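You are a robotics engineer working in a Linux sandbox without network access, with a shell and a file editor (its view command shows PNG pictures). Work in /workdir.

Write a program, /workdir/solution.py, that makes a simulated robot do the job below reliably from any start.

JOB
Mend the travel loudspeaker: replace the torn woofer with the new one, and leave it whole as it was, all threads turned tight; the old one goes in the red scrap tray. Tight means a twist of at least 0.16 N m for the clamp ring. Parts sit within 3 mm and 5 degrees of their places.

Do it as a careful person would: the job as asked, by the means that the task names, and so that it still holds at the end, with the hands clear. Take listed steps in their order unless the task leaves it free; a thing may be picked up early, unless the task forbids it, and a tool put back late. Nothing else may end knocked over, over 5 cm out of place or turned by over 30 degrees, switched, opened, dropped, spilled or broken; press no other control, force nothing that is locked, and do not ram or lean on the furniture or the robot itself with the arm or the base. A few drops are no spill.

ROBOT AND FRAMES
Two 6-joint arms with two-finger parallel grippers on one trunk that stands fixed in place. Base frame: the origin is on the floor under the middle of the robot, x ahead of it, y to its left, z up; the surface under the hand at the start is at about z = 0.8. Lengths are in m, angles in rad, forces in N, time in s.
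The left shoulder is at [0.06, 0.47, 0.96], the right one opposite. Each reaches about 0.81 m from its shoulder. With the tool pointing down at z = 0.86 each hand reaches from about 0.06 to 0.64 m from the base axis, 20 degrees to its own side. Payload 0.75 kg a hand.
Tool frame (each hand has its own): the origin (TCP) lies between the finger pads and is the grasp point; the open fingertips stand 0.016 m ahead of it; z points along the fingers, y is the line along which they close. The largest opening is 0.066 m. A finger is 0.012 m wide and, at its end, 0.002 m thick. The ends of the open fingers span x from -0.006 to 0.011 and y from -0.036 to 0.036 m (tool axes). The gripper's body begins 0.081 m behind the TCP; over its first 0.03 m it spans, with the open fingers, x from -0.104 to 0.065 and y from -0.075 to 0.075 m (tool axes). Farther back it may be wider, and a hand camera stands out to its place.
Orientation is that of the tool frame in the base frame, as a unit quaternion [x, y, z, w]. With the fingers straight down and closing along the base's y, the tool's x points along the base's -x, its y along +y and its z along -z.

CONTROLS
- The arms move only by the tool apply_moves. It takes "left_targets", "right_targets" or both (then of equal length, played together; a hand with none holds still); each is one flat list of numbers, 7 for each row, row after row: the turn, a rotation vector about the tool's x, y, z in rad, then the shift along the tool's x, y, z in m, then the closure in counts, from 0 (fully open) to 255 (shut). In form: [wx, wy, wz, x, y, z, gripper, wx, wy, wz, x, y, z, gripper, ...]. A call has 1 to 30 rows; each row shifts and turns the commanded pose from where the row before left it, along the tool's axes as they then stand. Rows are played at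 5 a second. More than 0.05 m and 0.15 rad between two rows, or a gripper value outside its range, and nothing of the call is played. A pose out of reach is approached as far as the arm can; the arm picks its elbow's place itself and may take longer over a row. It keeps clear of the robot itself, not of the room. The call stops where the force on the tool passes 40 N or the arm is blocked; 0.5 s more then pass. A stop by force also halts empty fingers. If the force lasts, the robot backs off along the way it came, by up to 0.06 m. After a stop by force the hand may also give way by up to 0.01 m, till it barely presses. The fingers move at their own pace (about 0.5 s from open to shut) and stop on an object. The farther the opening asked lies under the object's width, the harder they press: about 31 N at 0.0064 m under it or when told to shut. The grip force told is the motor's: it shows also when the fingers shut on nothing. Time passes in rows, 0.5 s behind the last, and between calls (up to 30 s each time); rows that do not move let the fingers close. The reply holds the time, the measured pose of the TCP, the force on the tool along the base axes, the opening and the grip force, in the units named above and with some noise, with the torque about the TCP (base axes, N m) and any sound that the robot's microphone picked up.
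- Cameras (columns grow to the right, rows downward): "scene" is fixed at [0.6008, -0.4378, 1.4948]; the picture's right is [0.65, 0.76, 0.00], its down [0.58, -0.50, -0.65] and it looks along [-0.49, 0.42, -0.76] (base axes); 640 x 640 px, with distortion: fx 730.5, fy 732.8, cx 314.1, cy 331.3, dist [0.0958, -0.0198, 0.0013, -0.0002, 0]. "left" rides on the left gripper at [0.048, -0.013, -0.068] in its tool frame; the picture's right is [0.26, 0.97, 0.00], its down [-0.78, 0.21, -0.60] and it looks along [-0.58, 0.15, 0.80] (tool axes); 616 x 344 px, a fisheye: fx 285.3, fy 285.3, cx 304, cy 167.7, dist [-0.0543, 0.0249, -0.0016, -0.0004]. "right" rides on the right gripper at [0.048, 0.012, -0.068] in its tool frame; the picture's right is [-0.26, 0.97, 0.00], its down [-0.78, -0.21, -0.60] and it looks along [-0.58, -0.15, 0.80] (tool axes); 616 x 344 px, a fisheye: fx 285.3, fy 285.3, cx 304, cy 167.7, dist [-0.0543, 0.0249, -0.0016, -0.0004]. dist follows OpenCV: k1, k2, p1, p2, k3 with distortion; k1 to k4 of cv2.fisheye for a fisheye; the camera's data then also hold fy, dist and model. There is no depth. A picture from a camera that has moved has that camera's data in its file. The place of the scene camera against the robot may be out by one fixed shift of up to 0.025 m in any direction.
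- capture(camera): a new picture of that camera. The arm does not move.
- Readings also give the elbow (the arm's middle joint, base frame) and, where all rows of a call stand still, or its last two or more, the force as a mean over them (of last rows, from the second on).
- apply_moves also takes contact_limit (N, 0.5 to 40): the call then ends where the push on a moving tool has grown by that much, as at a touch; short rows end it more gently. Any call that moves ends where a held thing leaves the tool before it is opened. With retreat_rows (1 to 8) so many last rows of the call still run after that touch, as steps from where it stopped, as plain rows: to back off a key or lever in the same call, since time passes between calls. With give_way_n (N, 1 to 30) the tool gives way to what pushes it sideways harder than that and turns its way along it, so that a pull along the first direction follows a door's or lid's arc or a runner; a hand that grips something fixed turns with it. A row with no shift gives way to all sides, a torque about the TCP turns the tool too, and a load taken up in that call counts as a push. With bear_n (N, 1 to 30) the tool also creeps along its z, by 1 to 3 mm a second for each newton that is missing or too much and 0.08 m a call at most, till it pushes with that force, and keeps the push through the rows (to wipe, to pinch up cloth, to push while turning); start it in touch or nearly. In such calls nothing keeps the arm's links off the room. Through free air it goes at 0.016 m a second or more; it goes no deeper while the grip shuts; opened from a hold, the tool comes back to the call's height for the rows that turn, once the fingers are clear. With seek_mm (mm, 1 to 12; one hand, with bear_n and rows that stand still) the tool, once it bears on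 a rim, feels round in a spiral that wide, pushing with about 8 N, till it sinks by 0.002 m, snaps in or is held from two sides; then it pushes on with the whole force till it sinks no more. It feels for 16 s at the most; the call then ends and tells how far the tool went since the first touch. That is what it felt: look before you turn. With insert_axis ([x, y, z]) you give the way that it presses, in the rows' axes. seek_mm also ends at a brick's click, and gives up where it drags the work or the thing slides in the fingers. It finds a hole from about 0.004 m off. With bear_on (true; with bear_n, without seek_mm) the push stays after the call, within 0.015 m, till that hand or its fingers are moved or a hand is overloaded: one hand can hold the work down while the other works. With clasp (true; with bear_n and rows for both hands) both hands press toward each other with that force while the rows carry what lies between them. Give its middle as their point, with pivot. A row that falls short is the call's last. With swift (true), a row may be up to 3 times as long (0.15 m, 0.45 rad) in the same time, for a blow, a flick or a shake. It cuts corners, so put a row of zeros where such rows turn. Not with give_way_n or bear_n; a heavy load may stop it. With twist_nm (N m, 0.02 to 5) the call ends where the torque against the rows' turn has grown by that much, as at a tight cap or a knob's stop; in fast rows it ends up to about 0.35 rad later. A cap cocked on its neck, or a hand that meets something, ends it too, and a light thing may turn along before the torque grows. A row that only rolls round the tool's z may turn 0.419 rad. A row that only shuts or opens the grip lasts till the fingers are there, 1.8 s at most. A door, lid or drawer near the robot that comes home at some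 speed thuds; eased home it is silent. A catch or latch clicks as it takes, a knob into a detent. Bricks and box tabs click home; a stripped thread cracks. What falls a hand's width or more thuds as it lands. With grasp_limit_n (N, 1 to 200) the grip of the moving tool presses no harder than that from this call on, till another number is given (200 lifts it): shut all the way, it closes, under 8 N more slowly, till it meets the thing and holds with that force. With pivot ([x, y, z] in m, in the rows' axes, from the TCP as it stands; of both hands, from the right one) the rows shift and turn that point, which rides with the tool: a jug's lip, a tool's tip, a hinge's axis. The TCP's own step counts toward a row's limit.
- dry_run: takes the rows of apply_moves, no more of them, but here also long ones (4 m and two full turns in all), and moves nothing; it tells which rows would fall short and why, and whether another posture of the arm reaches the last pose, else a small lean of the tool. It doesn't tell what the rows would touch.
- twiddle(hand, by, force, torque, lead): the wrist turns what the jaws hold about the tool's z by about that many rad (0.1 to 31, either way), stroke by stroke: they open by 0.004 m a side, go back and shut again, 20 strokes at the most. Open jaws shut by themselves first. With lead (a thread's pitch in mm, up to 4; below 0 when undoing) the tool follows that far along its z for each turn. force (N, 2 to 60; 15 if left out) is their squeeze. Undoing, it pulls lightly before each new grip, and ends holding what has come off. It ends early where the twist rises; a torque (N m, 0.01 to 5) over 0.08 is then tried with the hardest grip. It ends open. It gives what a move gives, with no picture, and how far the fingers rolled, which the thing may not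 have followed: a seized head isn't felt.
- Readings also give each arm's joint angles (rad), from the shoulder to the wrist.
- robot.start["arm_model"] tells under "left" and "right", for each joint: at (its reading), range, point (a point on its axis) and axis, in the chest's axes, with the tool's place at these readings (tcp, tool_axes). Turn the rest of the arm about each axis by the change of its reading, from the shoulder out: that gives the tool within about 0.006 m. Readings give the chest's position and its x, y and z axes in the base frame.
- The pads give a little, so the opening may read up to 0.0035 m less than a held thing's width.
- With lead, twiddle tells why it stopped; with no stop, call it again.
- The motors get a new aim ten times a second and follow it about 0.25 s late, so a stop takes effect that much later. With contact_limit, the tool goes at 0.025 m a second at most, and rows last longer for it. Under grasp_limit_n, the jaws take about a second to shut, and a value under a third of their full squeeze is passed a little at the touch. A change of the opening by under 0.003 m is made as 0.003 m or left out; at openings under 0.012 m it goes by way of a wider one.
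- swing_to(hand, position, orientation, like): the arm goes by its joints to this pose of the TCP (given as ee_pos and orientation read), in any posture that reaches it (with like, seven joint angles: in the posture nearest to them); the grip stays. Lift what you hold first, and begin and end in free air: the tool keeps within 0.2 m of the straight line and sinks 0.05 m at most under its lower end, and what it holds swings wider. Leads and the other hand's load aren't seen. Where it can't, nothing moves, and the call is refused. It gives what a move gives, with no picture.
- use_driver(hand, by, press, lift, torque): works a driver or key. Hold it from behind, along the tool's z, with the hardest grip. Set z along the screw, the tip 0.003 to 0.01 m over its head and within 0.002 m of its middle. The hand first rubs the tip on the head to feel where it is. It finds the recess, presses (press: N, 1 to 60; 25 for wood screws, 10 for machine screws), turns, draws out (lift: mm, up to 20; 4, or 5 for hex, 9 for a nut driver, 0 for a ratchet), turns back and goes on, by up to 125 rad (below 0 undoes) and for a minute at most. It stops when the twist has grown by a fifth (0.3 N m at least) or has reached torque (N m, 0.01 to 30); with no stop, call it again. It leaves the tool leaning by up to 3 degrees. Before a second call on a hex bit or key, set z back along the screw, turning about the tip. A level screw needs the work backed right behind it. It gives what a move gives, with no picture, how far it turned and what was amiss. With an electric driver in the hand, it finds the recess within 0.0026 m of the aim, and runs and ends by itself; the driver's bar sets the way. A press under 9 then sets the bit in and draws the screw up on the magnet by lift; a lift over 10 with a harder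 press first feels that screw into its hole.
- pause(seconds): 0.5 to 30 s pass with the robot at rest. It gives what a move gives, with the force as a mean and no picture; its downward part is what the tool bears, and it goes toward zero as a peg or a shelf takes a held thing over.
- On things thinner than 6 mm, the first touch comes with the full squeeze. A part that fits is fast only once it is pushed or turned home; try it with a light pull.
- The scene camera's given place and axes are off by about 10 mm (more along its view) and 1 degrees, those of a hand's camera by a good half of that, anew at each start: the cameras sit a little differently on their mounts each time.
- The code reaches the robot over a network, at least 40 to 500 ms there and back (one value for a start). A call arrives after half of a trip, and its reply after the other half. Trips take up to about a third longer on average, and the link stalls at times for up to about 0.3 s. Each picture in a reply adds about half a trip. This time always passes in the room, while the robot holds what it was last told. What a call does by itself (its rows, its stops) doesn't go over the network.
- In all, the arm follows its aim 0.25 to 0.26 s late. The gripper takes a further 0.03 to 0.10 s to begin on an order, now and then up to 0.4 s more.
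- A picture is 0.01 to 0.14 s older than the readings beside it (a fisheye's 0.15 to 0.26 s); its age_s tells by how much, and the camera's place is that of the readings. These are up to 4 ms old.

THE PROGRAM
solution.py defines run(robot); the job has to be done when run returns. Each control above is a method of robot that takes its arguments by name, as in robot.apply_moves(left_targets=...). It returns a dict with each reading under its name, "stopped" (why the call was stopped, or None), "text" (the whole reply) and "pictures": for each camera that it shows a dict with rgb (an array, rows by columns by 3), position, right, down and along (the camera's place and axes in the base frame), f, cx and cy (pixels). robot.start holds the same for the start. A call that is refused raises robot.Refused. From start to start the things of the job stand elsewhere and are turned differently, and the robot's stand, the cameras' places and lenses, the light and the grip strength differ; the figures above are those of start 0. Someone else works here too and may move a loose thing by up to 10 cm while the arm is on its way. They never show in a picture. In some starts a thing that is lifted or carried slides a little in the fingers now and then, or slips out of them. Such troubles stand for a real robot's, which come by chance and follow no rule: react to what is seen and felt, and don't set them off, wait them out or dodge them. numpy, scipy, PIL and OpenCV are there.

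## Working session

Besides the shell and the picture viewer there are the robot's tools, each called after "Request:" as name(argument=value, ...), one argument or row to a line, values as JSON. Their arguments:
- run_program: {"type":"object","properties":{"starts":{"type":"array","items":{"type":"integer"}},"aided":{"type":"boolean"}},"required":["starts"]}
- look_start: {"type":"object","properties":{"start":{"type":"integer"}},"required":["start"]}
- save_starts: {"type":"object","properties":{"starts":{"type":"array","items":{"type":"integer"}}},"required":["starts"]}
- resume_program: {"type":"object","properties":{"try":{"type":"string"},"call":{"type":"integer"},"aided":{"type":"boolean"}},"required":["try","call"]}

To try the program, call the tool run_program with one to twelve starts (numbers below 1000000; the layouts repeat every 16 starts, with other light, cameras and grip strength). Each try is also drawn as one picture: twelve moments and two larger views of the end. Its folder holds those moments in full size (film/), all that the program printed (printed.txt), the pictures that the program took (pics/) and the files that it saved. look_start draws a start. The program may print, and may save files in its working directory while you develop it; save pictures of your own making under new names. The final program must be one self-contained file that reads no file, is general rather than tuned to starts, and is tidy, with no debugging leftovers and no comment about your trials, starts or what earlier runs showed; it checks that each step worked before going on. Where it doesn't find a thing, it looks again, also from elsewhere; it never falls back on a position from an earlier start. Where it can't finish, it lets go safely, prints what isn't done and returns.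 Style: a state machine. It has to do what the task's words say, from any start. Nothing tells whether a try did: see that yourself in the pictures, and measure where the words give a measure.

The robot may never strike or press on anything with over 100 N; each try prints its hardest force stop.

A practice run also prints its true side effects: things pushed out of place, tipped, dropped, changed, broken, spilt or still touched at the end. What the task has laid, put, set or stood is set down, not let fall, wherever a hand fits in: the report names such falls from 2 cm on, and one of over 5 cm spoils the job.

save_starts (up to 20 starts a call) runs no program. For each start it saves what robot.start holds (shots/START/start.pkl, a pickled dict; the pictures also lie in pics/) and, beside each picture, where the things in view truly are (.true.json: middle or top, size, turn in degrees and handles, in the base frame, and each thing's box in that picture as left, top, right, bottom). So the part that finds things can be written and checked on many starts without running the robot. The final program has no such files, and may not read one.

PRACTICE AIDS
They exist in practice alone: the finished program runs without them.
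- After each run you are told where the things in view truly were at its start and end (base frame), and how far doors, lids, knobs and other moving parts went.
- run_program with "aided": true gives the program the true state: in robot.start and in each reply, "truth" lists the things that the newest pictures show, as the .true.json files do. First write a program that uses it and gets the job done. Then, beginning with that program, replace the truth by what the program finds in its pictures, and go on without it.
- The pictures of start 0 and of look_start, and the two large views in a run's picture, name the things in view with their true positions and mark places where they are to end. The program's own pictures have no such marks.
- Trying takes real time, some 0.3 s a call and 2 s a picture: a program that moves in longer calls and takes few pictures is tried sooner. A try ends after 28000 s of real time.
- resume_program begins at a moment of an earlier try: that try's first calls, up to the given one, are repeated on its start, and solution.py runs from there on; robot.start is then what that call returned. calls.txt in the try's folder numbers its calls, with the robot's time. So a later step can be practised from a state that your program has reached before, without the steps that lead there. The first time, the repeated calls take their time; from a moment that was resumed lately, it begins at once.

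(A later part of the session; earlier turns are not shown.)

```bash
cd /workdir; cat dev/src/60_hands.py
```

```text
# ---------------------------------------------------------------- the hands among the things

PARKED = np.array([0.0, -0.35, 2.0, 0.0, 1.3, 0.0])
FREE_HEIGHT = TABLE + 0.085         # an empty hand travels above everything on the near part of the bench
CARRY_HEIGHT = TABLE + 0.035        # a part is carried low, and raised only over what is in its way
LEANS = np.radians([0, -10, 10, -20, 20, -30, 30])
FULL_LEANS = np.radians([0, -15, 15, -30, 30, -45, 45])
ON_EDGE = np.pi / 2


@dataclass
class Stance:
    """A pose that a hand can take up, and how awkward it is."""
    hand: "Hand"
    tool: np.ndarray
    q: np.ndarray
    balls: np.ndarray
    cost: float


def easiest(stances):
    return min(filter(None, stances), key=lambda stance: stance.cost, default=None)


def likeness(q, postures):
    return sum(max(0.0, 1 - np.linalg.norm((q - other) * [1, 1, 1, 1.2, 1.2, 0.6])) for other in postures)


def turns_of(frame, count=12):
    return [frame @ flat_pose(0, 0, 0, 2 * np.pi * index / count) for index in range(count)]


class Hand(Arm):
    """An arm that finds its way among the things, and takes and places them by sight."""

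    def __init__(self, cell, name):
        super().__init__(cell.robot, name, cell.robot.start)
        self.cell = cell
        self.sightings = 0
        self.part = None
        self.held = None        # the held part's frame in the tool's
        self.shunned = []       # joint readings at which a step has failed

    def stretch(self, point):
        return apart(point, self.chain.shoulder)

    def load(self, q=None):
        return self.tool(q) @ self.held

    # ------------------------------------------------ choosing poses

    def stance(self, tool, solids, opening=WIDEST):
        q = self.joints_for(tool)
        if tool[2, 2] > -0.64 or not (posture_ok(q) and posture_ok(self.joints_for(shifted(tool, Z * 0.035)))):
            return None
        balls = arm_balls(self, q, opening)
        room = solid_gap(balls, solids)
        slant = np.arccos(min(-tool[2, :3] @ unit(TIP - self.mount[:3, 3]), 1))
        cost = ((np.pi - tilt_of(tool)) ** 2 + 0.3 * slant ** 2 + 0.1 * abs(q[3]) + 0.01 * q[5] ** 2
                + 25 * max(0.0, 0.015 - room) + max(0.0, 0.9 - q[2]) + max(0.0, 0.6 - q[4])
                + 0.5 * likeness(q, self.shunned))
        if apart(tool[:3, 3], self.cell.case[:3, 3]) < 0.02:    # the camera doesn't see what lies under itself
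            cost += 0.6 * max(0.0, tool[:3, 0] @ self.cell.case[:3, 0] - 0.3)
        return Stance(self, tool, q, balls, cost) if room > 0.002 else None

    def grasps(self, part, frame, leans):
        solids, headings = self.cell.obstacles(part, frame), HEADINGS
        if np.sin(tilt_of(frame)) > 0.2:
            headings = np.arctan2(frame[1, 2], frame[0, 2]) + np.array([0, np.pi])
        found = [self.stance(grasp_pose(part, frame, hand_axes(*angles)), solids) for angles in grid(headings, leans)]
        return sorted(filter(None, found), key=lambda stance: stance.cost)

    def presses(self, spot, leans, solids):
        """Stances with the shut fingertips on the spot."""
        axes = [hand_axes(*angles) for angles in grid(HEADINGS, leans)]
        return list(filter(None, [self.stance(placed(spot, each, lowest_corner(each)), solids, 0.0) for each in axes]))

    def placing(self, part, held, targets, start):
        """The easiest stance with the part, held like that, at one of the targets; the grille rather at the first."""
        solids = self.cell.obstacles(part, targets[0])
        found = [self.stance(target @ inverse(held), solids) for target in targets]
        for index, stance in enumerate(found):
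            if stance:
                stance.cost += 0.03 * abs(stance.q[5] - start[5]) + 0.5 * (part is GRILLE and index > 0)
        return easiest(found)

    # ------------------------------------------------ getting about

    def balls(self, q):
        balls = arm_balls(self, q, self.opening)
        if self.part:
            rim = circle(8) * (self.part.radius - 0.006)
            rims = np.r_[rim - Z * 0.006, rim - Z * (self.part.height - 0.006)]
            balls = np.r_[balls, np.c_[apply(self.load(q), rims), np.full(16, 0.006)]]
        return balls

    def raised(self, q, lift):
        return q - np.eye(6)[1] * lift / max(0.15, self.stretch(self.tool(q)[:3, 3]))

    def route(self, waypoints):
        """A way through the joints, raised at the shoulder over whatever lies on it."""
        path, solids = [self.q], self.cell.solids()
        for goal in waypoints:
            distance = np.linalg.norm(gap(self.tool(goal), self.tool(path[-1]))[:3])
            count = int(max((abs(goal - path[-1]) / [1, 1, 1, 1, 1, 1.2]).max() / 0.1, distance / 0.025)) + 1
            path += list(np.linspace(path[-1], goal, count + 1)[1:])
        path = np.array(path)
        high = path.copy()
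        for _ in range(2):
            floor = CARRY_HEIGHT if self.part else FREE_HEIGHT
            high = np.array([self.raised(q, lift_needed(self.balls(q), solids, floor, 0.012)) for q in high])
        high[:, 1] = path[:, 1] - ndimage.maximum_filter1d(path[:, 1] - high[:, 1], 3)
        return [*high, path[-1]]

    def gap_to_other(self, path):
        return ball_gap(np.array([self.balls(q) for q in path]), self.other.balls(self.other.q)).min()

    def travel(self, goal):
        """Through free air to these joint readings, drawn in on the way where the other hand is near."""
        if goal is None or joint_room(goal) < 0.02:
            raise Trouble(f"the {self.name} arm can't reach its next pose")
        start_in, goal_in = (q + (PARKED - q) * [0, 0.45, 0.45, 0, 0, 0] for q in (self.q, goal))
        best = (min(0.004, self.gap_to_other([self.q]) - 0.005), None)
        for detour in ([], [goal_in], [start_in], [start_in, goal_in]):
            path = self.route(detour + [goal])
            if self.gap_to_other(path) > best[0] + 0.002:
                best = (self.gap_to_other(path), path)
            if best[0] > 0.03:
                break
        if best[1] is None:
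            raise Trouble("the hands are in each other's way")
        self.follow(best[1], rest=1)

    def hover(self, tool, height):
        self.travel(self.joints_for(shifted(tool, Z * height)))

    def rise(self, height=0.03):
        """Straight up; where the arm is too stretched for that, by the shoulder alone."""
        self.follow(self.line(shifted(self.tool(), Z * height), 0.005) or [self.raised(self.q, height)], rest=1)

    def park(self):
        goal = np.r_[PARKED[:5], np.clip(self.q[5], -1.5, 1.5)]
        if abs(self.q - goal).max() > 0.1:
            self.travel(goal)

    # ------------------------------------------------ looking

    def viewpoints(self, point, distance):
        """Joint readings at which the camera sees the point past the fingertips, each with the view's slant."""
        camera = self.mount[:3, 3]
        sight = unit(TIP + X * 0.008 - camera)
        for angles in grid(HEADINGS, FULL_LEANS):
            axes = hand_axes(*angles)
            q = self.joints_for(placed(point, axes, camera + sight * distance))
            if posture_ok(q, 0.15) and not lift_needed(self.balls(q), [], FREE_HEIGHT, 0.0):
                yield q, np.arccos(min(-(axes @ sight)[2], 1))

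    def go_to_view(self, point, distance, unlike=()):
        """Bring the camera near the point, in a posture that differs from those in `unlike`; False if out of reach."""
        def cost(choice):
            q, slant = choice
            return slant ** 2 + 0.25 * abs(q - self.q).max() + 0.1 * abs(q[3]) + 3 * likeness(q, unlike)

        for farther in (1.0, 1.25, 1.6, 2.0):
            choices = list(self.viewpoints(point, distance * farther))
            if choices:
                self.other.park()
                self.travel(min(choices, key=cost)[0])
                return True
        return False

    def check_grip(self):
        if not self.holds(self.part):
            raise Trouble(f"the {self.part.name} has slipped from the fingers")

    def check_load(self, view):
        """Make sure that the part is still held, and measure how it now sits in the fingers."""
        self.check_grip()
        if self.part is TORN or not upright(self.load()):
            return
        if seen := see_part(view, self.part, self.load(), 0.008, 0.002, 3):
            askew = tilt_of(seen.frame) > np.radians(1.5 if self.part is GRILLE else 4)
            self.held = inverse(self.tool()) @ (seen.frame if askew else levelled(seen.frame))

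    def sight_case(self, reach=0.012):
        """Look at the case, and at what the hand holds; returns the case's pose and the view."""
        view = self.look()
        if self.part:
            self.check_load(view)
        case = self.cell.sight_case(self, view, reach, [(self.part, self.load())] if self.part else [])
        if case is None:
            self.cell.lose(SPEAKER)
        return case, view

    def sight(self, part, reach, view=None):
        """The pose of a part that lies on the bench or in the tray, or sits in the case."""
        cell, seated = self.cell, part is NECK or self.cell.where[part] is Place.CASE
        if seated and (part in (NECK, TORN) or cell.untouched(part)):
            return self.sight_case(reach)[0] @ pose(Z * part.seat)
        view = view or self.look()
        if seated:
            case = cell.sight_case(self, view, reach)
            if seen := see_part(view, part, cell.seat(part), reach if case is None else 0.008, 0.003, 3):
                return levelled(seen.frame)
            cell.lose(SPEAKER if case is None else part)
        if part is TORN or cell.astray(part):
            frame = locate([view], part, cell.frames[part], min(reach, 0.02), any_tilt=False)
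        else:
            seen = see_part(view, part, cell.frames[part], reach, 0.002, 2) or cell.spot(view, part)
            frame = seen.frame if seen else None
        if frame is None:
            cell.lose(part)
        cell.note(part, frame)
        return levelled(frame) if upright(frame) else frame

    def inspect(self, part, guess):
        """The pose of a part that may lie anyhow, from close views from two sides; or None."""
        views, postures = [], []
        while len(views) < 2 and self.go_to_view(middle_of(part, guess), 0.17, postures):
            postures.append(self.q.copy())
            views.append(self.look())
            self.cell.sight_case(self, views[-1])
        return identify(views, part, guess) if views else None

    # ------------------------------------------------ taking and placing

    def touch(self, tool):
        self.settle(shifted(tool, Z * 0.008), 0.0015, 0.003)
        self.move(shifted(tool, -Z * 0.002), step=0.003, rest=1)

    def reach_for(self, part, stance):
        """Bring the open fingers round the part; returns its pose."""
        known, axes = self.cell.frame_of(part), stance.tool[:3, :3]
        top = known[2, 3] + (0.0 if upright(known) else extent(part, known[:3, 2])[1])
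        depth = top - apply(stance.tool, lowest_corner(axes))[2]
        self.hover(stance.tool, depth + 0.025)
        frame = self.sight(part, 0.03)
        if apart(frame[:3, 3], known[:3, 3]) > 0.02:
            raise Trouble(f"the {part.name} stands elsewhere than planned for")
        self.move(shifted(grasp_pose(part, frame, axes), Z * (depth + 0.007)), rest=1)
        above, frame = frame, self.sight(part, 0.01)
        if apart(frame[:3, 3], above[:3, 3]) > 0.008:
            raise Trouble(f"the {part.name} has moved")
        self.settle(grasp_pose(part, frame, axes))
        return frame

    def clasp(self, part):
        self.grip()
        if not self.holds(part):
            raise Trouble(f"the fingers have not closed on the {part.name}")

    def gripped(self, part, guess):
        """The pose of a part between the fingers, which hide much of the case."""
        seen = see_part(self.look(), part, guess, 0.008, 0.003, 3)
        if not seen:
            raise Trouble(f"the {part.name} doesn't show between the fingers")
        return levelled(seen.frame)

    def take_up(self, part, held):
        self.part, self.held = part, held
        self.cell.where[part] = Place.HAND
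        self.cell.handled.add(part)

    def pick(self, part, stance):
        self.other.park()
        frame = self.reach_for(part, stance)
        self.clasp(part)
        self.take_up(part, held_frame(self.tool(), frame))
        self.rise()
        self.check_load(self.look())

    def holding_at(self, frame, height=0.0):
        """The tool's pose at which the held part is that much above the frame."""
        return shifted(frame, Z * height) @ inverse(self.held)

    def bring_over(self, targets, height):
        """Carry the part above the easiest of the targets, which is returned."""
        stance = self.placing(self.part, self.held, targets, self.q)
        if stance is None:
            raise Trouble(f"the {self.name} arm can't bring the {self.part.name} to its place")
        self.hover(stance.tool, height)
        return stance.tool @ self.held

    def lower(self, frame, across=0.003):
        """Lower the part to the frame, and on until it bears on something."""
        self.settle(self.holding_at(frame, 0.006), across, 0.003)
        for depth in (0.006, 0.011, 0.016):
            self.move(self.holding_at(frame, -depth), step=0.003, rest=1)
            if self.load()[2, 3] > frame[2, 3] - depth + 0.0035:
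                return

    def let_go(self):
        part, frame = self.part, self.load()
        self.release()
        self.part = None
        self.cell.note(part, frame)

    def draw_back(self):
        """Let go of whatever isn't being carried, and rise clear of the things."""
        self.relax()
        if self.part and not self.holds(self.part):
            part = self.part
            self.let_go()
            self.cell.where[part] = Place.UNKNOWN
        elif not self.part and self.closure and self.opening > 0.01:
            self.release()
        if lift_needed(self.balls(self.q), self.cell.solids(), TABLE + 0.02, 0.008):
            self.rise()

    def put_down_here(self):
        """Set the held part down on whatever is under it."""
        frame = self.load()
        height = lift_needed(np.array([[*frame[:2, 3], TABLE, 0.0]]), self.cell.solids(), TABLE, self.part.radius)
        self.lower(shifted(frame, Z * (TABLE + height - foot_of(self.part, frame))))
        self.let_go()
        self.rise()

    def put_down(self, hands, suits=lambda spot: True):
        """Set the held part down on a bare spot that is handy for these hands: upright if it can be, else on its edge."""
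        part, cell = self.part, self.cell
        for tilt in (0.0, ON_EDGE, tilt_of(self.load())):
            for spot in islice(cell.free_spots(part, hands), 60):
                targets = resting(part, spot, tilt)
                if self.placing(part, self.held, targets, self.q) and suits(targets[0]):
                    target = self.bring_over(targets, CARRY_HEIGHT - TABLE)
                    view = self.look()
                    self.check_load(view)
                    cell.notice(view)
                    if min(solid.distance(spot) for solid in cell.solids()) < part.radius + 0.008:
                        raise Trouble(f"the spot for the {part.name} is taken")
                    self.lower(target)
                    self.let_go()
                    self.rise()
                    return
        raise Trouble(f"there is no room to set the {part.name} down")
```

```bash
cd /workdir; head -c 29000 dev/src/70_repair.py
```

```text
# ---------------------------------------------------------------- planning

UPRIGHT_REACH = 0.568       # from the shoulder, with the fingers straight down
LEANING_REACH = 0.71
NEAREST_WORK = 0.25         # clear of the robot's trunk and of the bench's edge
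LABEL_SPOTS = [np.array([x, 0.004, CASE_TOP]) for x in (0.043, 0.053)]


def plan_move(cell, part, source, targets):
    """The easiest stance for taking the part from which it can be brought to one of the targets, or None."""
    plans = []
    for hand in cell.hands:
        for lean in LEANS if upright(source) else FULL_LEANS:
            for take in hand.grasps(part, source, [lean])[:5]:
                give = hand.placing(part, held_frame(take.tool, source), targets, take.q)
                if give:
                    take.cost += give.cost
                    plans.append(take)
    return easiest(plans)


def scrap_poses(tray, source):
    """Poses of the torn woofer on the tray's floor: upright, or tilted as it is at the source."""
    floor = apply(tray, Z * (TRAY_FLOOR - TRAY.height))
    return resting(TORN, floor) + ([] if upright(source) else resting(TORN, floor, tilt_of(source)))


def plan_pull(cell):
    """Stances for one hand round the grille and the other on the label, and the spot on the label."""
    plans = []
    for puller in cell.hands:
        grips = puller.grasps(GRILLE, cell.seat(GRILLE), FULL_LEANS)
        for spot in LABEL_SPOTS:
            holds = puller.other.presses(apply(cell.case, spot), FULL_LEANS, cell.solids([SPEAKER]))
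            for grip in grips if holds else ():
                gaps = ball_gap(grip.balls, np.array([hold.balls for hold in holds]))
                costs = [0.5 * hold.cost for hold in holds] + 60 * np.maximum(0.022 - gaps, 0) + 20 * spot[0]
                if gaps[costs.argmin()] > 0.012:
                    plans.append((grip.cost + costs.min(), grip, holds[costs.argmin()], spot))
    return min(plans, key=lambda plan: plan[0])[1:] if plans else None


def overreach(cell, places):
    """By how much the arms would fall short of their work, were the case's axis at each of these places."""
    short = np.min([hand.stretch(places) for hand in cell.hands], axis=0) - UPRIGHT_REACH
    short = np.maximum(short, NEAREST_WORK - places[..., 0])
    if cell.untouched(GRILLE):
        label = places + cell.case[:3, :3] @ LABEL_SPOTS[0]
        both = [np.maximum(hand.stretch(places), hand.other.stretch(label)) for hand in cell.hands]
        short = np.maximum(short, np.min(both, axis=0) - LEANING_REACH)
    return short


def plan_slide(cell, spare):
    """The least shift of the case over bare bench that brings it within reach."""
    shifts = grid(span(0.1, MAP_STEP), span(0.1, MAP_STEP), [0.0])
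    shifts = shifts[overreach(cell, cell.case[:3, 3] + shifts) < -spare]
    rim = apply(cell.case, rounded_rim(*CASE_ENDS, CASE_HALF_WIDTH, CASE_CORNER)[0][::4])
    room = np.min([solid.distance(rim + shifts[:, None]) for solid in cell.solids([SPEAKER, NECK])], axis=(0, 2))
    return shifts[(np.linalg.norm(shifts, axis=1) + 5 * np.maximum(0.015 - room, 0)).argmin()]


# ---------------------------------------------------------------- the job

CASE_PRESS = 22.0           # N, with which one hand holds the case down while the other pulls the grille
ROCKING = np.r_[[0 * Z], np.repeat(circle(8) * 0.8, 2, axis=0), [0 * Z]]    # N m; a straight pull jams the grille
STROKE = 2.8                # the wrist rolls this far to either side in a stroke
RING_THREAD = 6.6 * np.pi   # the ring is free after this much of a turn
RING_TWIST = 0.21           # N m, beyond the friction of the wrist
SWEEP = grid([0.3, 0.5], [-0.3, -0.1, 0.1, 0.3], [TABLE])


@dataclass
class Play:
    """How far a part may be from its seat: below, above and aside (m), and its tilt (degrees)."""
    below: float
    above: float
    aside: float
    tilt: float

    def allows(self, miss):
        return (-self.below < miss[2, 3] < self.above and np.hypot(*miss[:2, 3]) < self.aside
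                and tilt_of(miss) < np.radians(self.tilt))


SEATED = {GRILLE: Play(0.002, 0.012, 0.003, 8), RING: Play(0.002, THREAD_LENGTH + 0.002, 0.002, 5),
          TORN: Play(0.006, 0.006, 0.005, 12), NEW: Play(0.004, 0.004, 0.003, 7)}
ON_NECK = Play(0.006, 0.012, 0.006, 12)
RING_TIGHT = Play(0.002, 0.003, 0.002, 5)
GRILLE_SNAPPED = Play(0.0015, 0.001, 0.002, 3)
GRILLE_HOME = Play(0.0015, 0.0006, 0.002, 3)
PATIENCE = 16               # for one state; a pass counts as 1, a failure as 3


class State(Enum):
    SEARCH = "find a thing"
    CALIBRATE = "calibrate the arms"
    PUT_DOWN = "set down what a hand holds"
    STAND_UP = "stand a fallen part on the bench"
    SLIDE = "slide the speaker within reach"
    PULL_GRILLE = "pull the grille off"
    UNSCREW = "unscrew the clamp ring"
    SCRAP = "put the torn woofer in the scrap tray"
    INSERT = "put the new woofer in"
    SEAT_RING = "set the clamp ring on its thread"
    TIGHTEN = "turn the clamp ring tight"
    FIT_GRILLE = "set the grille on"
    PRESS_GRILLE = "press the grille home"
    SLIDE_BACK = "slide the speaker back"
    CHECK = "check the work"


class Repair:
    """The state machine. Each state does one step and checks it; the next state follows from where the things are."""

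    def __init__(self, robot):
        self.robot = robot
        self.cell = Cell(robot)
        self.hands = self.cell.hands
        self.seated = set()         # the parts that were seen to sit right in the case
        self.fastened = set()       # those of them that were then turned tight or pressed home
        self.checked = False
        self.home = None            # where the case stood at first
        self.spare = 0.0            # how far inside the arms' reach the case has to stand
        self.threaded = RING_THREAD
        self.ring_press = 10.0      # N; keeps the case from turning with the ring

    def due(self):
        """The states that are still to be gone through, in their order."""
        cell, where = self.cell, self.cell.where
        self.seated = seated = {part for part in self.seated if where[part] is Place.CASE}
        self.fastened = fastened = self.fastened & seated
        found = where[SPEAKER] is not Place.UNKNOWN
        rules = [(State.PUT_DOWN, any(hand.part for hand in self.hands)),
                 (State.SEARCH, not found),
                 (State.CALIBRATE, self.home is None),
                 (State.SEARCH, Place.UNKNOWN in where.values()),
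                 (State.STAND_UP, any(map(cell.astray, (GRILLE, RING, NEW)))),
                 (State.SLIDE, found and GRILLE not in fastened and overreach(cell, cell.case[:3, 3]) > 0.008 - self.spare),
                 (State.PULL_GRILLE, where[GRILLE] is Place.CASE and not (RING in fastened and GRILLE in seated)),
                 (State.UNSCREW, where[RING] is Place.CASE and not {NEW, RING} <= seated),
                 (State.SCRAP, where[TORN] is not Place.TRAY),
                 (State.INSERT, NEW not in seated),
                 (State.SEAT_RING, RING not in seated),
                 (State.TIGHTEN, RING not in fastened),
                 (State.FIT_GRILLE, GRILLE not in seated),
                 (State.PRESS_GRILLE, GRILLE not in fastened),
                 (State.SLIDE_BACK, self.home is not None and apart(self.home[:3, 3], cell.case[:3, 3]) > 0.03),
                 (State.CHECK, not self.checked)]
        return list(dict.fromkeys(state for state, is_due in rules if is_due))

    def run(self):
        effort = Counter()
        for hand in self.hands:
            hand.relax()
        while (due := self.due()) and effort[due[0]] < PATIENCE:
            effort[due[0]] += 1 if self.step(due[0]) else 3
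        if due:
            self.give_up()
            print("Not done: " + "; ".join(state.value for state in due) + ".")
        else:
            print("The loudspeaker is mended.")

    def step(self, state):
        try:
            getattr(self, state.name.lower())()
            return True
        except (Trouble, self.robot.Refused) as trouble:
            print(f"{state.value}: {trouble}")
            for hand in self.hands:
                hand.shunned.append(hand.q)
            self.recover()
            return False

    def attempt(self, action):
        try:
            action()
        except (Trouble, self.robot.Refused) as trouble:
            print(f"while drawing back: {trouble}")

    def recover(self):
        """Bring both hands clear, keeping only what they carry."""
        for hand in self.hands:
            self.attempt(hand.draw_back)
        if self.hands[0].gap_to_other([self.hands[0].q]) < 0.05:
            self.attempt(min(self.hands, key=lambda hand: hand.opening + bool(hand.part)).park)
        for hand in self.hands:
            if not hand.part:
                self.attempt(lambda: hand.set_opening(WIDEST))
        self.cell.case_may_have_moved(0.01)

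    def give_up(self):
        for hand in self.hands:
            if hand.part:
                self.attempt(hand.put_down_here)
        for hand in self.hands:
            self.attempt(hand.park)

    def nearest(self, point):
        return min(self.hands, key=lambda hand: hand.stretch(point))

    # ------------------------------------------------ finding things

    def search_views(self, part):
        last = self.cell.frame_of(part)
        if last is None:
            yield self.cell.scene()
        elif self.nearest(last[:3, 3]).go_to_view(last[:3, 3], 0.24):
            yield self.nearest(last[:3, 3]).look()
        for hand in self.hands:
            hand.park()
        yield self.cell.scene()
        for point in SWEEP:
            if self.nearest(point).go_to_view(point, 0.28):
                yield self.nearest(point).look()

    def search(self):
        cell = self.cell
        part = next(part for part, place in cell.where.items() if place is Place.UNKNOWN)
        for view in self.search_views(part):
            if part in cell.handled:
                for clue in cell.clues(view, part):
                    frame = self.nearest(clue[:3, 3]).inspect(part, clue)
                    if frame is not None:
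                        self.judge(part, inverse(cell.seat(part)) @ frame)
                        return
            elif seen := find_case(view, cell.case_outline()) if part is SPEAKER else cell.spot(view, part):
                cell.note(part, seen.frame)
                return
        if part is NEW:
            cell.handled.add(NEW)       # it may have fallen over
        raise Trouble(f"the {part.name} is nowhere to be seen")

    def judge(self, part, miss):
        """Keep in mind where the part is, given its pose against its seat.
        A ring or grille that is askew on the neck may have caught there, so it has to come off the way it did at first."""
        right = SEATED[part].allows(miss)
        self.seated = self.seated | {part} if right else self.seated - {part}
        if right or (part in (RING, GRILLE) and ON_NECK.allows(miss)):
            self.cell.where[part] = Place.CASE
        else:
            self.cell.note(part, self.cell.seat(part) @ miss)

    def calibrate(self):
        """Each hand finds its camera's place from its fingers, and its reading errors from views of the case."""
        cell = self.cell
        for hand in self.hands:
            pictures, postures = [self.robot.start["pictures"][hand.name]], []
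            for distance in (0.22, 0.19, 0.17, 0.2, 0.24, 0.18):
                if not hand.go_to_view(apply(cell.case, CASE_MIDDLE + Z * CASE_TOP), distance, postures):
                    break
                postures.append(hand.q.copy())
                pictures.append(hand.picture())
                mount = find_mount(pictures, hand.stated_mount, hand.opening)
                if mount is not None:
                    hand.mount = mount
                    view = View(pictures[-1], hand.tool() @ hand.mount)
                    if cell.sight_case(hand, view, 0.02 if hand.sightings else 0.045) is None:
                        cell.lose(SPEAKER)
                    cell.map_bench(view)
                    cell.notice(view)
                if hand.sightings >= 3:
                    break
        if not all(hand.sightings for hand in self.hands):
            raise Trouble("a hand has not seen both its fingers and the case")
        self.home = cell.case

    # ------------------------------------------------ moving things

    def put_down(self):
        for hand in self.hands:
            if hand.part:
                hand.other.park()
                hand.put_down([hand])

    def stand_up(self):
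        """A part that lies on its face takes more passes: it is stood on its edge, if need be after a move to open bench."""
        cell = self.cell
        part = next(filter(cell.astray, (GRILLE, RING, NEW)))
        source = cell.frames[part]
        for tilt in (0.0, ON_EDGE, tilt_of(source)):
            for spot in islice(cell.free_spots(part, [self.nearest(source[:3, 3])]), 3):
                if stance := plan_move(cell, part, source, resting(part, spot, tilt)):
                    stance.hand.pick(part, stance)
                    stance.hand.put_down([stance.hand])
                    cell.where[part] = Place.UNKNOWN
                    return
        raise Trouble(f"no hand can take the {part.name} as it lies")

    def fetch(self, part, targets):
        """Pick the part up for these targets; where no hand reaches both ends, it is handed over by way of the bench."""
        cell = self.cell
        stance = plan_move(cell, part, cell.frame_of(part), targets)
        if stance is None:
            relay = easiest(grasp for hand in self.hands for grasp in hand.grasps(part, cell.frame_of(part), FULL_LEANS))
            if relay:
                relay.hand.pick(part, relay)
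                relay.hand.put_down(self.hands, lambda spot: plan_move(cell, part, spot, targets))
                stance = plan_move(cell, part, cell.frame_of(part), targets)
        if stance is None:
            raise Trouble(f"the {part.name} is out of reach")
        stance.hand.pick(part, stance)
        return stance.hand

    def aim_at_case(self, hand, targets, height):
        """Bring the held part that much over its seat, by sight; returns the seat's pose."""
        yaw = yaw_of(hand.bring_over(targets, height + 0.008))
        seat = self.cell.seat(hand.part)
        for reach in (0.03, 0.012):
            known, seat = seat, hand.sight_case(reach)[0] @ pose(Z * hand.part.seat)
            if apart(known[:3, 3], seat[:3, 3]) > reach:
                raise Trouble("the speaker has moved")
            seat = flat_pose(*seat[:3, 3], yaw)
            hand.settle(hand.holding_at(seat, height), 0.0012, 0.002)
        return seat

    def drag_case(self, shift):
        cell, part = self.cell, self.cell.outermost()
        stance = easiest(grasp for hand in self.hands for grasp in hand.grasps(part, cell.frame_of(part), LEANS)
                         if posture_ok(hand.joints_for(shifted(grasp.tool, shift))))
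        if stance is None:
            raise Trouble("no hand can slide the speaker")
        hand, goal = stance.hand, cell.case[:3, 3] + shift
        hand.other.park()
        hand.reach_for(part, stance)
        hand.clasp(part)
        held = inverse(hand.tool()) @ cell.case
        try:
            hand.move(shifted(hand.tool(), (goal - cell.case[:3, 3]) * (1 + 0.003 / np.linalg.norm(shift))), 0.005, rest=1)
        finally:
            cell.note(SPEAKER, hand.tool() @ held)
        hand.release()
        hand.rise()
        cell.sight_case(hand, hand.look())

    def slide(self):
        self.drag_case(plan_slide(self.cell, self.spare))

    def slide_back(self):
        self.drag_case(self.home[:3, 3] - self.cell.case[:3, 3])

    # ------------------------------------------------ taking the speaker apart

    def pull_grille(self):
        cell = self.cell
        plan = plan_pull(cell)
        if plan is None:
            self.spare += 0.015
            raise Trouble("the hands can't both reach the speaker")
        grip, hold, spot = plan
        puller, holder = grip.hand, hold.hand
        puller.park()
        known, axes = cell.case, hold.tool[:3, :3]
        holder.hover(hold.tool, 0.04)
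        case, _ = holder.sight_case(0.03)
        if apart(case[:3, 3], known[:3, 3]) > 0.01:
            raise Trouble("the speaker has moved")
        holder.set_opening(0.0)
        holder.touch(placed(apply(case, spot), axes, lowest_corner(axes)))
        holder.push(-Z * CASE_PRESS)
        frame = puller.reach_for(GRILLE, grip)
        puller.clasp(GRILLE)
        start = puller.tool()
        self.prise(puller, frame[:3, 3])
        puller.take_up(GRILLE, inverse(start) @ frame)
        puller.check_grip()
        puller.move(shifted(start, Z * 0.032), 0.005, rest=1)
        holder.rise()
        holder.park()
        holder.set_opening(WIDEST)
        puller.check_load(puller.look())
        puller.put_down([puller, self.nearest(cell.case[:3, 3])])

    def prise(self, puller, top):
        """Rock the grille round, pulling ever harder, till it comes."""
        height, puller.heard = puller.tool()[2, 3], ""
        for force in (5, 7, 9, 11, 13, 15, 17, 19):
            puller.push(Z * force, top, ROCKING)
            if "pop" in puller.heard or puller.tool()[2, 3] > height + 0.008:
                return
        raise Trouble("the grille has not come off")

    def grip_ring(self, worker, roll):
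        """Take the ring squarely from above, with the wrist at that roll, and bear down on it; returns its pose."""
        cell = self.cell
        if worker.holds(RING):
            worker.release()
            worker.rise(RING.grip + 0.01)
            worker.roll_to(roll)
            cell.case_may_have_moved(0.003)
        else:
            worker.other.park()
            self.over_ring(worker, roll, 0.025)
        for _ in range(3):
            ring = worker.sight(RING, 0.03)
            grasp = grasp_pose(RING, ring, hand_axes(heading_of(worker.tool()), 0), 0.0)
            if apart(grasp[:3, 3], worker.tool()[:3, 3]) < 0.008:
                worker.move(shifted(grasp, Z * (RING.grip + 0.006)), rest=1)
                worker.settle(grasp)
                worker.clasp(RING)
                worker.push(-Z * self.ring_press)
                return worker.gripped(RING, ring)
            if overreach(cell, cell.case[:3, 3]) > 0.008:
                break
            self.over_ring(worker, roll, 0.015)
        raise Trouble("the speaker has moved")

    def over_ring(self, worker, roll, height):
        top = shifted(self.cell.seat(RING), Z * (RING.grip + height))
        q = worker.joints_for(grasp_pose(RING, top, hand_axes(0, 0), 0.0))
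        worker.travel(None if q is None else np.r_[q[:5], roll])

    def unscrew(self):
        worker = self.nearest(self.cell.case[:3, 3])
        for _ in range(8):
            ring = self.grip_ring(worker, STROKE if self.threaded else 0.0)
            if self.threaded:
                stroke = np.clip(self.threaded, 2.2, 2 * STROKE)
                begun = self.break_loose(worker, ring) if self.threaded == RING_THREAD else 0.0
                worker.screw(ring[:3, 3], begun - stroke)
                self.threaded = max(self.threaded - stroke, 0.0)
            if not self.threaded:
                if self.lift_ring(worker, ring):
                    worker.put_down([worker])
                    return
                self.threaded = np.pi
        raise Trouble("the ring does not come free")

    def break_loose(self, worker, ring):
        """Undo the ring slowly until it runs lightly; returns how far it has turned."""
        worker.screw(ring[:3, 3], -0.35, 0.04)
        twists = []
        for _ in range(3):
            worker.screw(ring[:3, 3], -0.08, 0.04)
            twists.append(abs(worker.torque[2]))
        if np.mean(twists) > 0.22:
            self.press_harder()
            raise Trouble("the case turns with the ring")
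        return 0.35 + 0.08 * len(twists)

    def lift_ring(self, worker, ring):
        """Lift the ring off its thread; if the case comes along, set it back."""
        cell = self.cell
        ring, start = worker.gripped(RING, ring), worker.tool()
        worker.move(shifted(start, Z * 0.012), 0.002, rest=1)
        lift, view = worker.tool() @ inverse(start), worker.look()
        outline = case_outline(NECK, [(RING, lift @ ring)])
        standing, lifted = (fit_outline(view, case, outline, spread(0.002, 0.002, 3, 5)) for case in (cell.case, lift @ cell.case))
        if lifted and lifted.frame[2, 3] > TABLE + 0.005 and lifted.support > 10 + (standing.support if standing else 0):
            worker.move(start, 0.002, rest=1)
            return False
        worker.take_up(RING, inverse(start) @ ring)
        worker.rise(0.018)
        worker.check_load(worker.look())
        return True

    def scrap(self):
        cell = self.cell
        hand = self.fetch(TORN, scrap_poses(cell.frames[TRAY], cell.frame_of(TORN)))
        for _ in range(3):
            known = cell.frames[TRAY]
            target = hand.bring_over(scrap_poses(known, hand.load()), 0.035)
            view = hand.look()
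            hand.check_load(view)
            shift = gap(hand.sight(TRAY, 0.03, view), known)[:3]
            if np.linalg.norm(shift) < 0.015:
                hand.lower(shifted(target, shift))
                hand.let_go()
                hand.rise()
                hand.sight(TORN, 0.015)
                return
        raise Trouble("the tray keeps moving")

    # ------------------------------------------------ putting it together

    def check_seat(self, hand, part, play=None):
        """Measure the part against the case; with `play`, it has to be that near its final place."""
        case, view = hand.sight_case()
        seat = case @ pose(Z * part.seat)
        seen = see_part(view, part, seat, 0.01, 0.003, 5)
        if not seen:
            self.cell.lose(part)
        miss = inverse(seat) @ seen.frame
        self.judge(part, miss)
        if not (play or SEATED[part]).allows(miss):
            raise Trouble(f"the {part.name} does not sit right")

    def insert(self):
        targets = turns_of(self.cell.seat(NEW))
        hand = self.fetch(NEW, targets)
        hand.lower(self.aim_at_case(hand, targets, 0.023), 0.0007)
        hand.let_go()
        self.cell.where[NEW] = Place.CASE
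        hand.rise(0.015)
        self.check_seat(hand, NEW)

    def seat_ring(self):
        """The ring is let go just over the neck, so that it finds the start of the thread by itself."""
        targets = turns_of(self.cell.seat(RING))
        hand = self.fetch(RING, targets)
        seat = self.aim_at_case(hand, targets, THREAD_LENGTH + 0.02)
        hand.settle(hand.holding_at(seat, THREAD_LENGTH + 0.009), 0.0006, 0.0015)
        hand.set_opening(WIDEST)
        hand.part, self.cell.where[RING] = None, Place.CASE
        hand.rise(0.008)
        self.cell.case_may_have_moved(0.003)
        self.check_seat(hand, RING)

    def tighten(self):
        worker = self.nearest(self.cell.case[:3, 3])
        friction = worker.roll_friction()
        for _ in range(7):
            ring = self.grip_ring(worker, -STROKE)
            if worker.screw(ring[:3, 3], 2 * STROKE, twist_nm=0.12) and self.try_twist(worker, friction):
                self.threaded = RING_THREAD
                worker.release()
                worker.rise(0.02)
                self.check_seat(worker, RING, RING_TIGHT)
                self.fastened.add(RING)
                return
        self.seated.discard(RING)
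        raise Trouble("the ring has not taken the thread")

    def try_twist(self, worker, friction):
        """Turn the ring on in small steps; tells whether it takes the full twist at several of them."""
        ring, firm = self.grip_ring(worker, 0.0), 0
        for _ in range(16):
            worker.screw(ring[:3, 3], 0.045)
            firm += worker.torque[2] - friction > RING_TWIST
            if firm == 4:
                return True
        self.press_harder()
        return False

    def press_harder(self):
        self.ring_press = min(self.ring_press + 3, 18)

    def fit_grille(self):
        targets = turns_of(self.cell.seat(GRILLE), 6)
        hand = self.fetch(GRILLE, targets)
        hand.lower(self.aim_at_case(hand, targets, 0.025) @ pose(Z * 0.004), 0.0008)
        hand.let_go()
        self.cell.where[GRILLE] = Place.CASE
        hand.rise()
        self.check_seat(hand, GRILLE)

    def press_grille(self):
        cell = self.cell
        top = cell.seat(GRILLE)[:3, 3]
        stance = easiest(press for hand in self.hands for press in hand.presses(top, LEANS, cell.solids([SPEAKER, NECK])))
        if stance is None:
            raise Trouble("the grille is out of reach")
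        hand, axes = stance.hand, stance.tool[:3, :3]
        hand.other.park()
        hand.hover(stance.tool, 0.03)
        top = hand.sight(GRILLE, 0.03)[:3, 3]
        hand.set_opening(0.0)
        hand.touch(placed(top, axes, TIP))
        hand.heard = ""
        for force in range(12, 40, 4):
            hand.push(-Z * force, top)
            if "snap" in hand.heard:
                break
        hand.rise()
        hand.set_opening(WIDEST)
        self.check_seat(hand, GRILLE, GRILLE_SNAPPED if "snap" in hand.heard else GRILLE_HOME)
        self.fastened.add(GRILLE)

    def check(self):
        """A last look at the tray, since others work here too; then the hands go clear."""
        cell = self.cell
        hand = self.nearest(cell.frames[TRAY][:3, 3])
        if hand.go_to_view(cell.frames[TRAY][:3, 3], 0.2):
            view = hand.look()
            hand.sight(TRAY, 0.03, view)
            hand.sight(TORN, 0.03, view)
        for hand in self.hands:
            hand.park()
        self.checked = cell.where[TORN] is Place.TRAY


def run(robot):
    Repair(robot).run()
```

```bash
cd /workdir; tail -c +29001 dev/src/70_repair.py; cat dev/footer.py dev/build.sh dev/ev.sh
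```

```text
# ---- development logging only
import pickle as _pickle, time as _time, traceback as _tb
np.set_printoptions(precision=1, suppress=True, linewidth=220)
_U = np.array([1e3, 1e3, 1e3, 57.3, 57.3, 57.3])
_dbg = open('dbg.txt', 'w'); _LOG = []; _NOW = {'truth': {}, 'n': 0, 'pic': 0, 't': 0}
def D(*a): print(f"[{_NOW['n']} p{_NOW['pic']} t{_NOW['t']:.0f}]", *a, file=_dbg, flush=True)
def TR():
    T = _NOW['truth']
    return ' | '.join(f"{n.split()[-1 if n[0] in 'trc' and 'woofer' not in n else 0]} {np.round(np.array(T[n]['centre']) * 1e3).astype(int)} y{T[n]['yaw']:.0f} t{T[n]['tilt']}" for n in ('travel loudspeaker', 'round grille', 'clamp ring', 'torn woofer', 'new woofer') if n in T)
class _Proxy:
    def __init__(s, r): s.r = r; s.start = r.start; s.Refused = r.Refused; s.note(r.start)
    def note(s, rep):
        if rep.get('truth'): _NOW['truth'] = {t['name']: t for t in rep['truth'] if 'centre' in t}
    def __getattr__(s, m):
        def call(**k):
            rep = getattr(s.r, m)(**k); _NOW['n'] += 1; s.note(rep); _NOW['t'] = rep.get('t', _NOW['t'])
            if m == 'capture': _NOW['pic'] += 1
            small = {a: b for a, b in rep.items() if a != 'pictures'}
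            small['pictures'] = {c: {a: b for a, b in p.items() if a != 'rgb'} for c, p in rep.get('pictures', {}).items()}
            _LOG.append((m, k, small))
            odd = [l for l in rep['text'].split('\n') if not l.startswith(('left_', 'right_', 'chest', 't:', 'taken')) and 'joints allow' not in l]
            odd = [l for l in odd if not l.startswith('stops so far')]
            if odd: D('  >>', m, odd)
            return rep
        return call
_VIEWS = []
_look = Arm.look
def _look2(s):
    v = _look(s); _VIEWS.append((_NOW['pic'], s.name, v.frame, s.tool(), s.opening, _NOW['truth'])); return v
Arm.look = _look2
_learn = Cell.learn
def _learn2(s, arm, seen):
    m = gap(seen.frame, s.case); r = _learn(s, arm, seen)
    D('learn', arm.name, seen.support, round(seen.share, 2), 'miss', m * _U, 'rest', gap(r, s.case) * _U, 'case', s.case[:2, 3] * 1e3, round(np.degrees(yaw_of(s.case)), 1), 'err', np.degrees(arm.error[:6]), arm.error[6:] * 1e3); return r
Cell.learn = _learn2
_settle = Arm.settle
def _settle2(s, tool, *a, **k):
    n = _NOW['n']
    try: _settle(s, tool, *a, **k)
    finally: D('settle', s.name, _NOW['n'] - n, gap(s.tool(), tool) * _U)
Arm.settle = _settle2
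class _P(_pickle.Pickler):
    def persistent_id(s, o):
        if isinstance(o, _Proxy): return 'robot'
        if isinstance(o, type) and globals().get(o.__name__) is o and o.__module__ == __name__: return o.__name__
class _UP(_pickle.Unpickler):
    def persistent_load(s, k): return s.robot if k == 'robot' else globals()[k]
def CK(obj, name):
    with open(f"ck_{_NOW['n']:04d}_{name}.pkl", 'wb') as f: _P(f).dump((obj, dict(_NOW)))
def LOAD(robot):
    import base64, io
    u = _UP(io.BytesIO(base64.b64decode(_STATE))); u.robot = robot; obj, now = u.load(); _NOW.update(now); _NOW['pic'] = 0
    P = {p.name: p for p in (GRILLE, RING, TORN, NEW, TRAY, SPEAKER, NECK)}; c = obj.cell
    c.where, c.frames = ({P[k.name]: v for k, v in d.items()} for d in (c.where, c.frames))
    c.handled, obj.seated, obj.fastened = ({P[k.name] for k in d} for d in (c.handled, obj.seated, obj.fastened))
    for h in obj.hands: h.part = h.part and P[h.part.name]
    return obj
_step = Repair.step
def _step2(s, state):
    CK(s, state.name); D('=====', state.name, TR()); return _step(s, state)
Repair.step = _step2
_print = print
def print(*a, **k):
    if 'file' not in k: D('PRINT', *a)
    _print(*a, **k)
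_push = Arm.push
def _push2(s, force, *a, **k):
    h = s.heard; _push(s, force, *a, **k)
    if abs(force[2]) > 10.5 or force[2] > 0: D('push', s.name, force[2], 'F', s.force, 'z', round(s.tool()[2, 3] * 1e3, 1))
Arm.push = _push2
_screw = Arm.screw
def _screw2(s, c, angle, *a, **k):
    r = _screw(s, c, angle, *a, **k); D('screw', round(angle, 2), 'Tz', s.torque[2], 'F', s.force[2], 'z', round(s.tool()[2, 3] * 1e3, 1), 'w', s.opening); return r
Arm.screw = _screw2
_fric = Arm.roll_friction
def _fric2(s):
    r = _fric(s); D('friction', r); return r
Arm.roll_friction = _fric2
def _run(robot):
    if '_STATE' not in globals(): return Repair(robot).run()
    r = LOAD(robot)
    if 'experiment' in globals(): return experiment(r)
    for h in r.hands: h.relax = lambda h=h: h.__dict__.pop('relax')
    r.run()
def run(robot):
    try: _run(_Proxy(robot)); D('===== END', TR())
    except Exception: D(_tb.format_exc()); raise
    finally: _pickle.dump((_LOG, _VIEWS), open('log.pkl', 'wb'))

_identify = identify
def identify(views, part, guess):
    f = _identify(views, part, guess); D('identify', part.name, len(views), guess[:3, 3] * 1e3, None if f is None else (middle_of(part, f) * 1e3, round(np.degrees(tilt_of(f)))), '|', [t for t in TR().split('|') if part.name.split()[-1 if part is RING else 0] in t]); return f
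_judge = Repair.judge
def _judge2(s, part, miss):
    D('judge', part.name, miss[:3, 3] * 1e3, round(np.degrees(tilt_of(miss)), 1)); _judge(s, part, miss)
Repair.judge = _judge2
#!/bin/bash
# build.sh -> final (no footer);  build.sh dbg -> with footer;  build.sh dev/eN.py -> experiment + footer;  CK=file.pkl embeds a checkpoint
cd /workdir
if [ -z "$1" ]; then cat dev/src/*.py > solution.py
elif [ "$1" = dbg ]; then cat dev/src/*.py dev/footer.py > solution.py
else cat dev/src/*.py "$@" dev/footer.py > solution.py; fi
if [ -n "$CK" ]; then echo "_STATE = '$(base64 -w0 $CK)'" >> solution.py; fi
python3 -m py_compile solution.py
#!/bin/bash
# ev.sh RUN_startN [pattern] : states, prints and notable events
grep -E "${2:-=====|PRINT|>>|Error|Traceback}" /workdir/runs/$1/dbg.txt | sed 's/  */ /g; s/\[ /[/g; s/ \]/]/g; s/; the commanded pose is now the measured one//; s/loudspeaker/spk/' | cut -c1-${W:-200}
```

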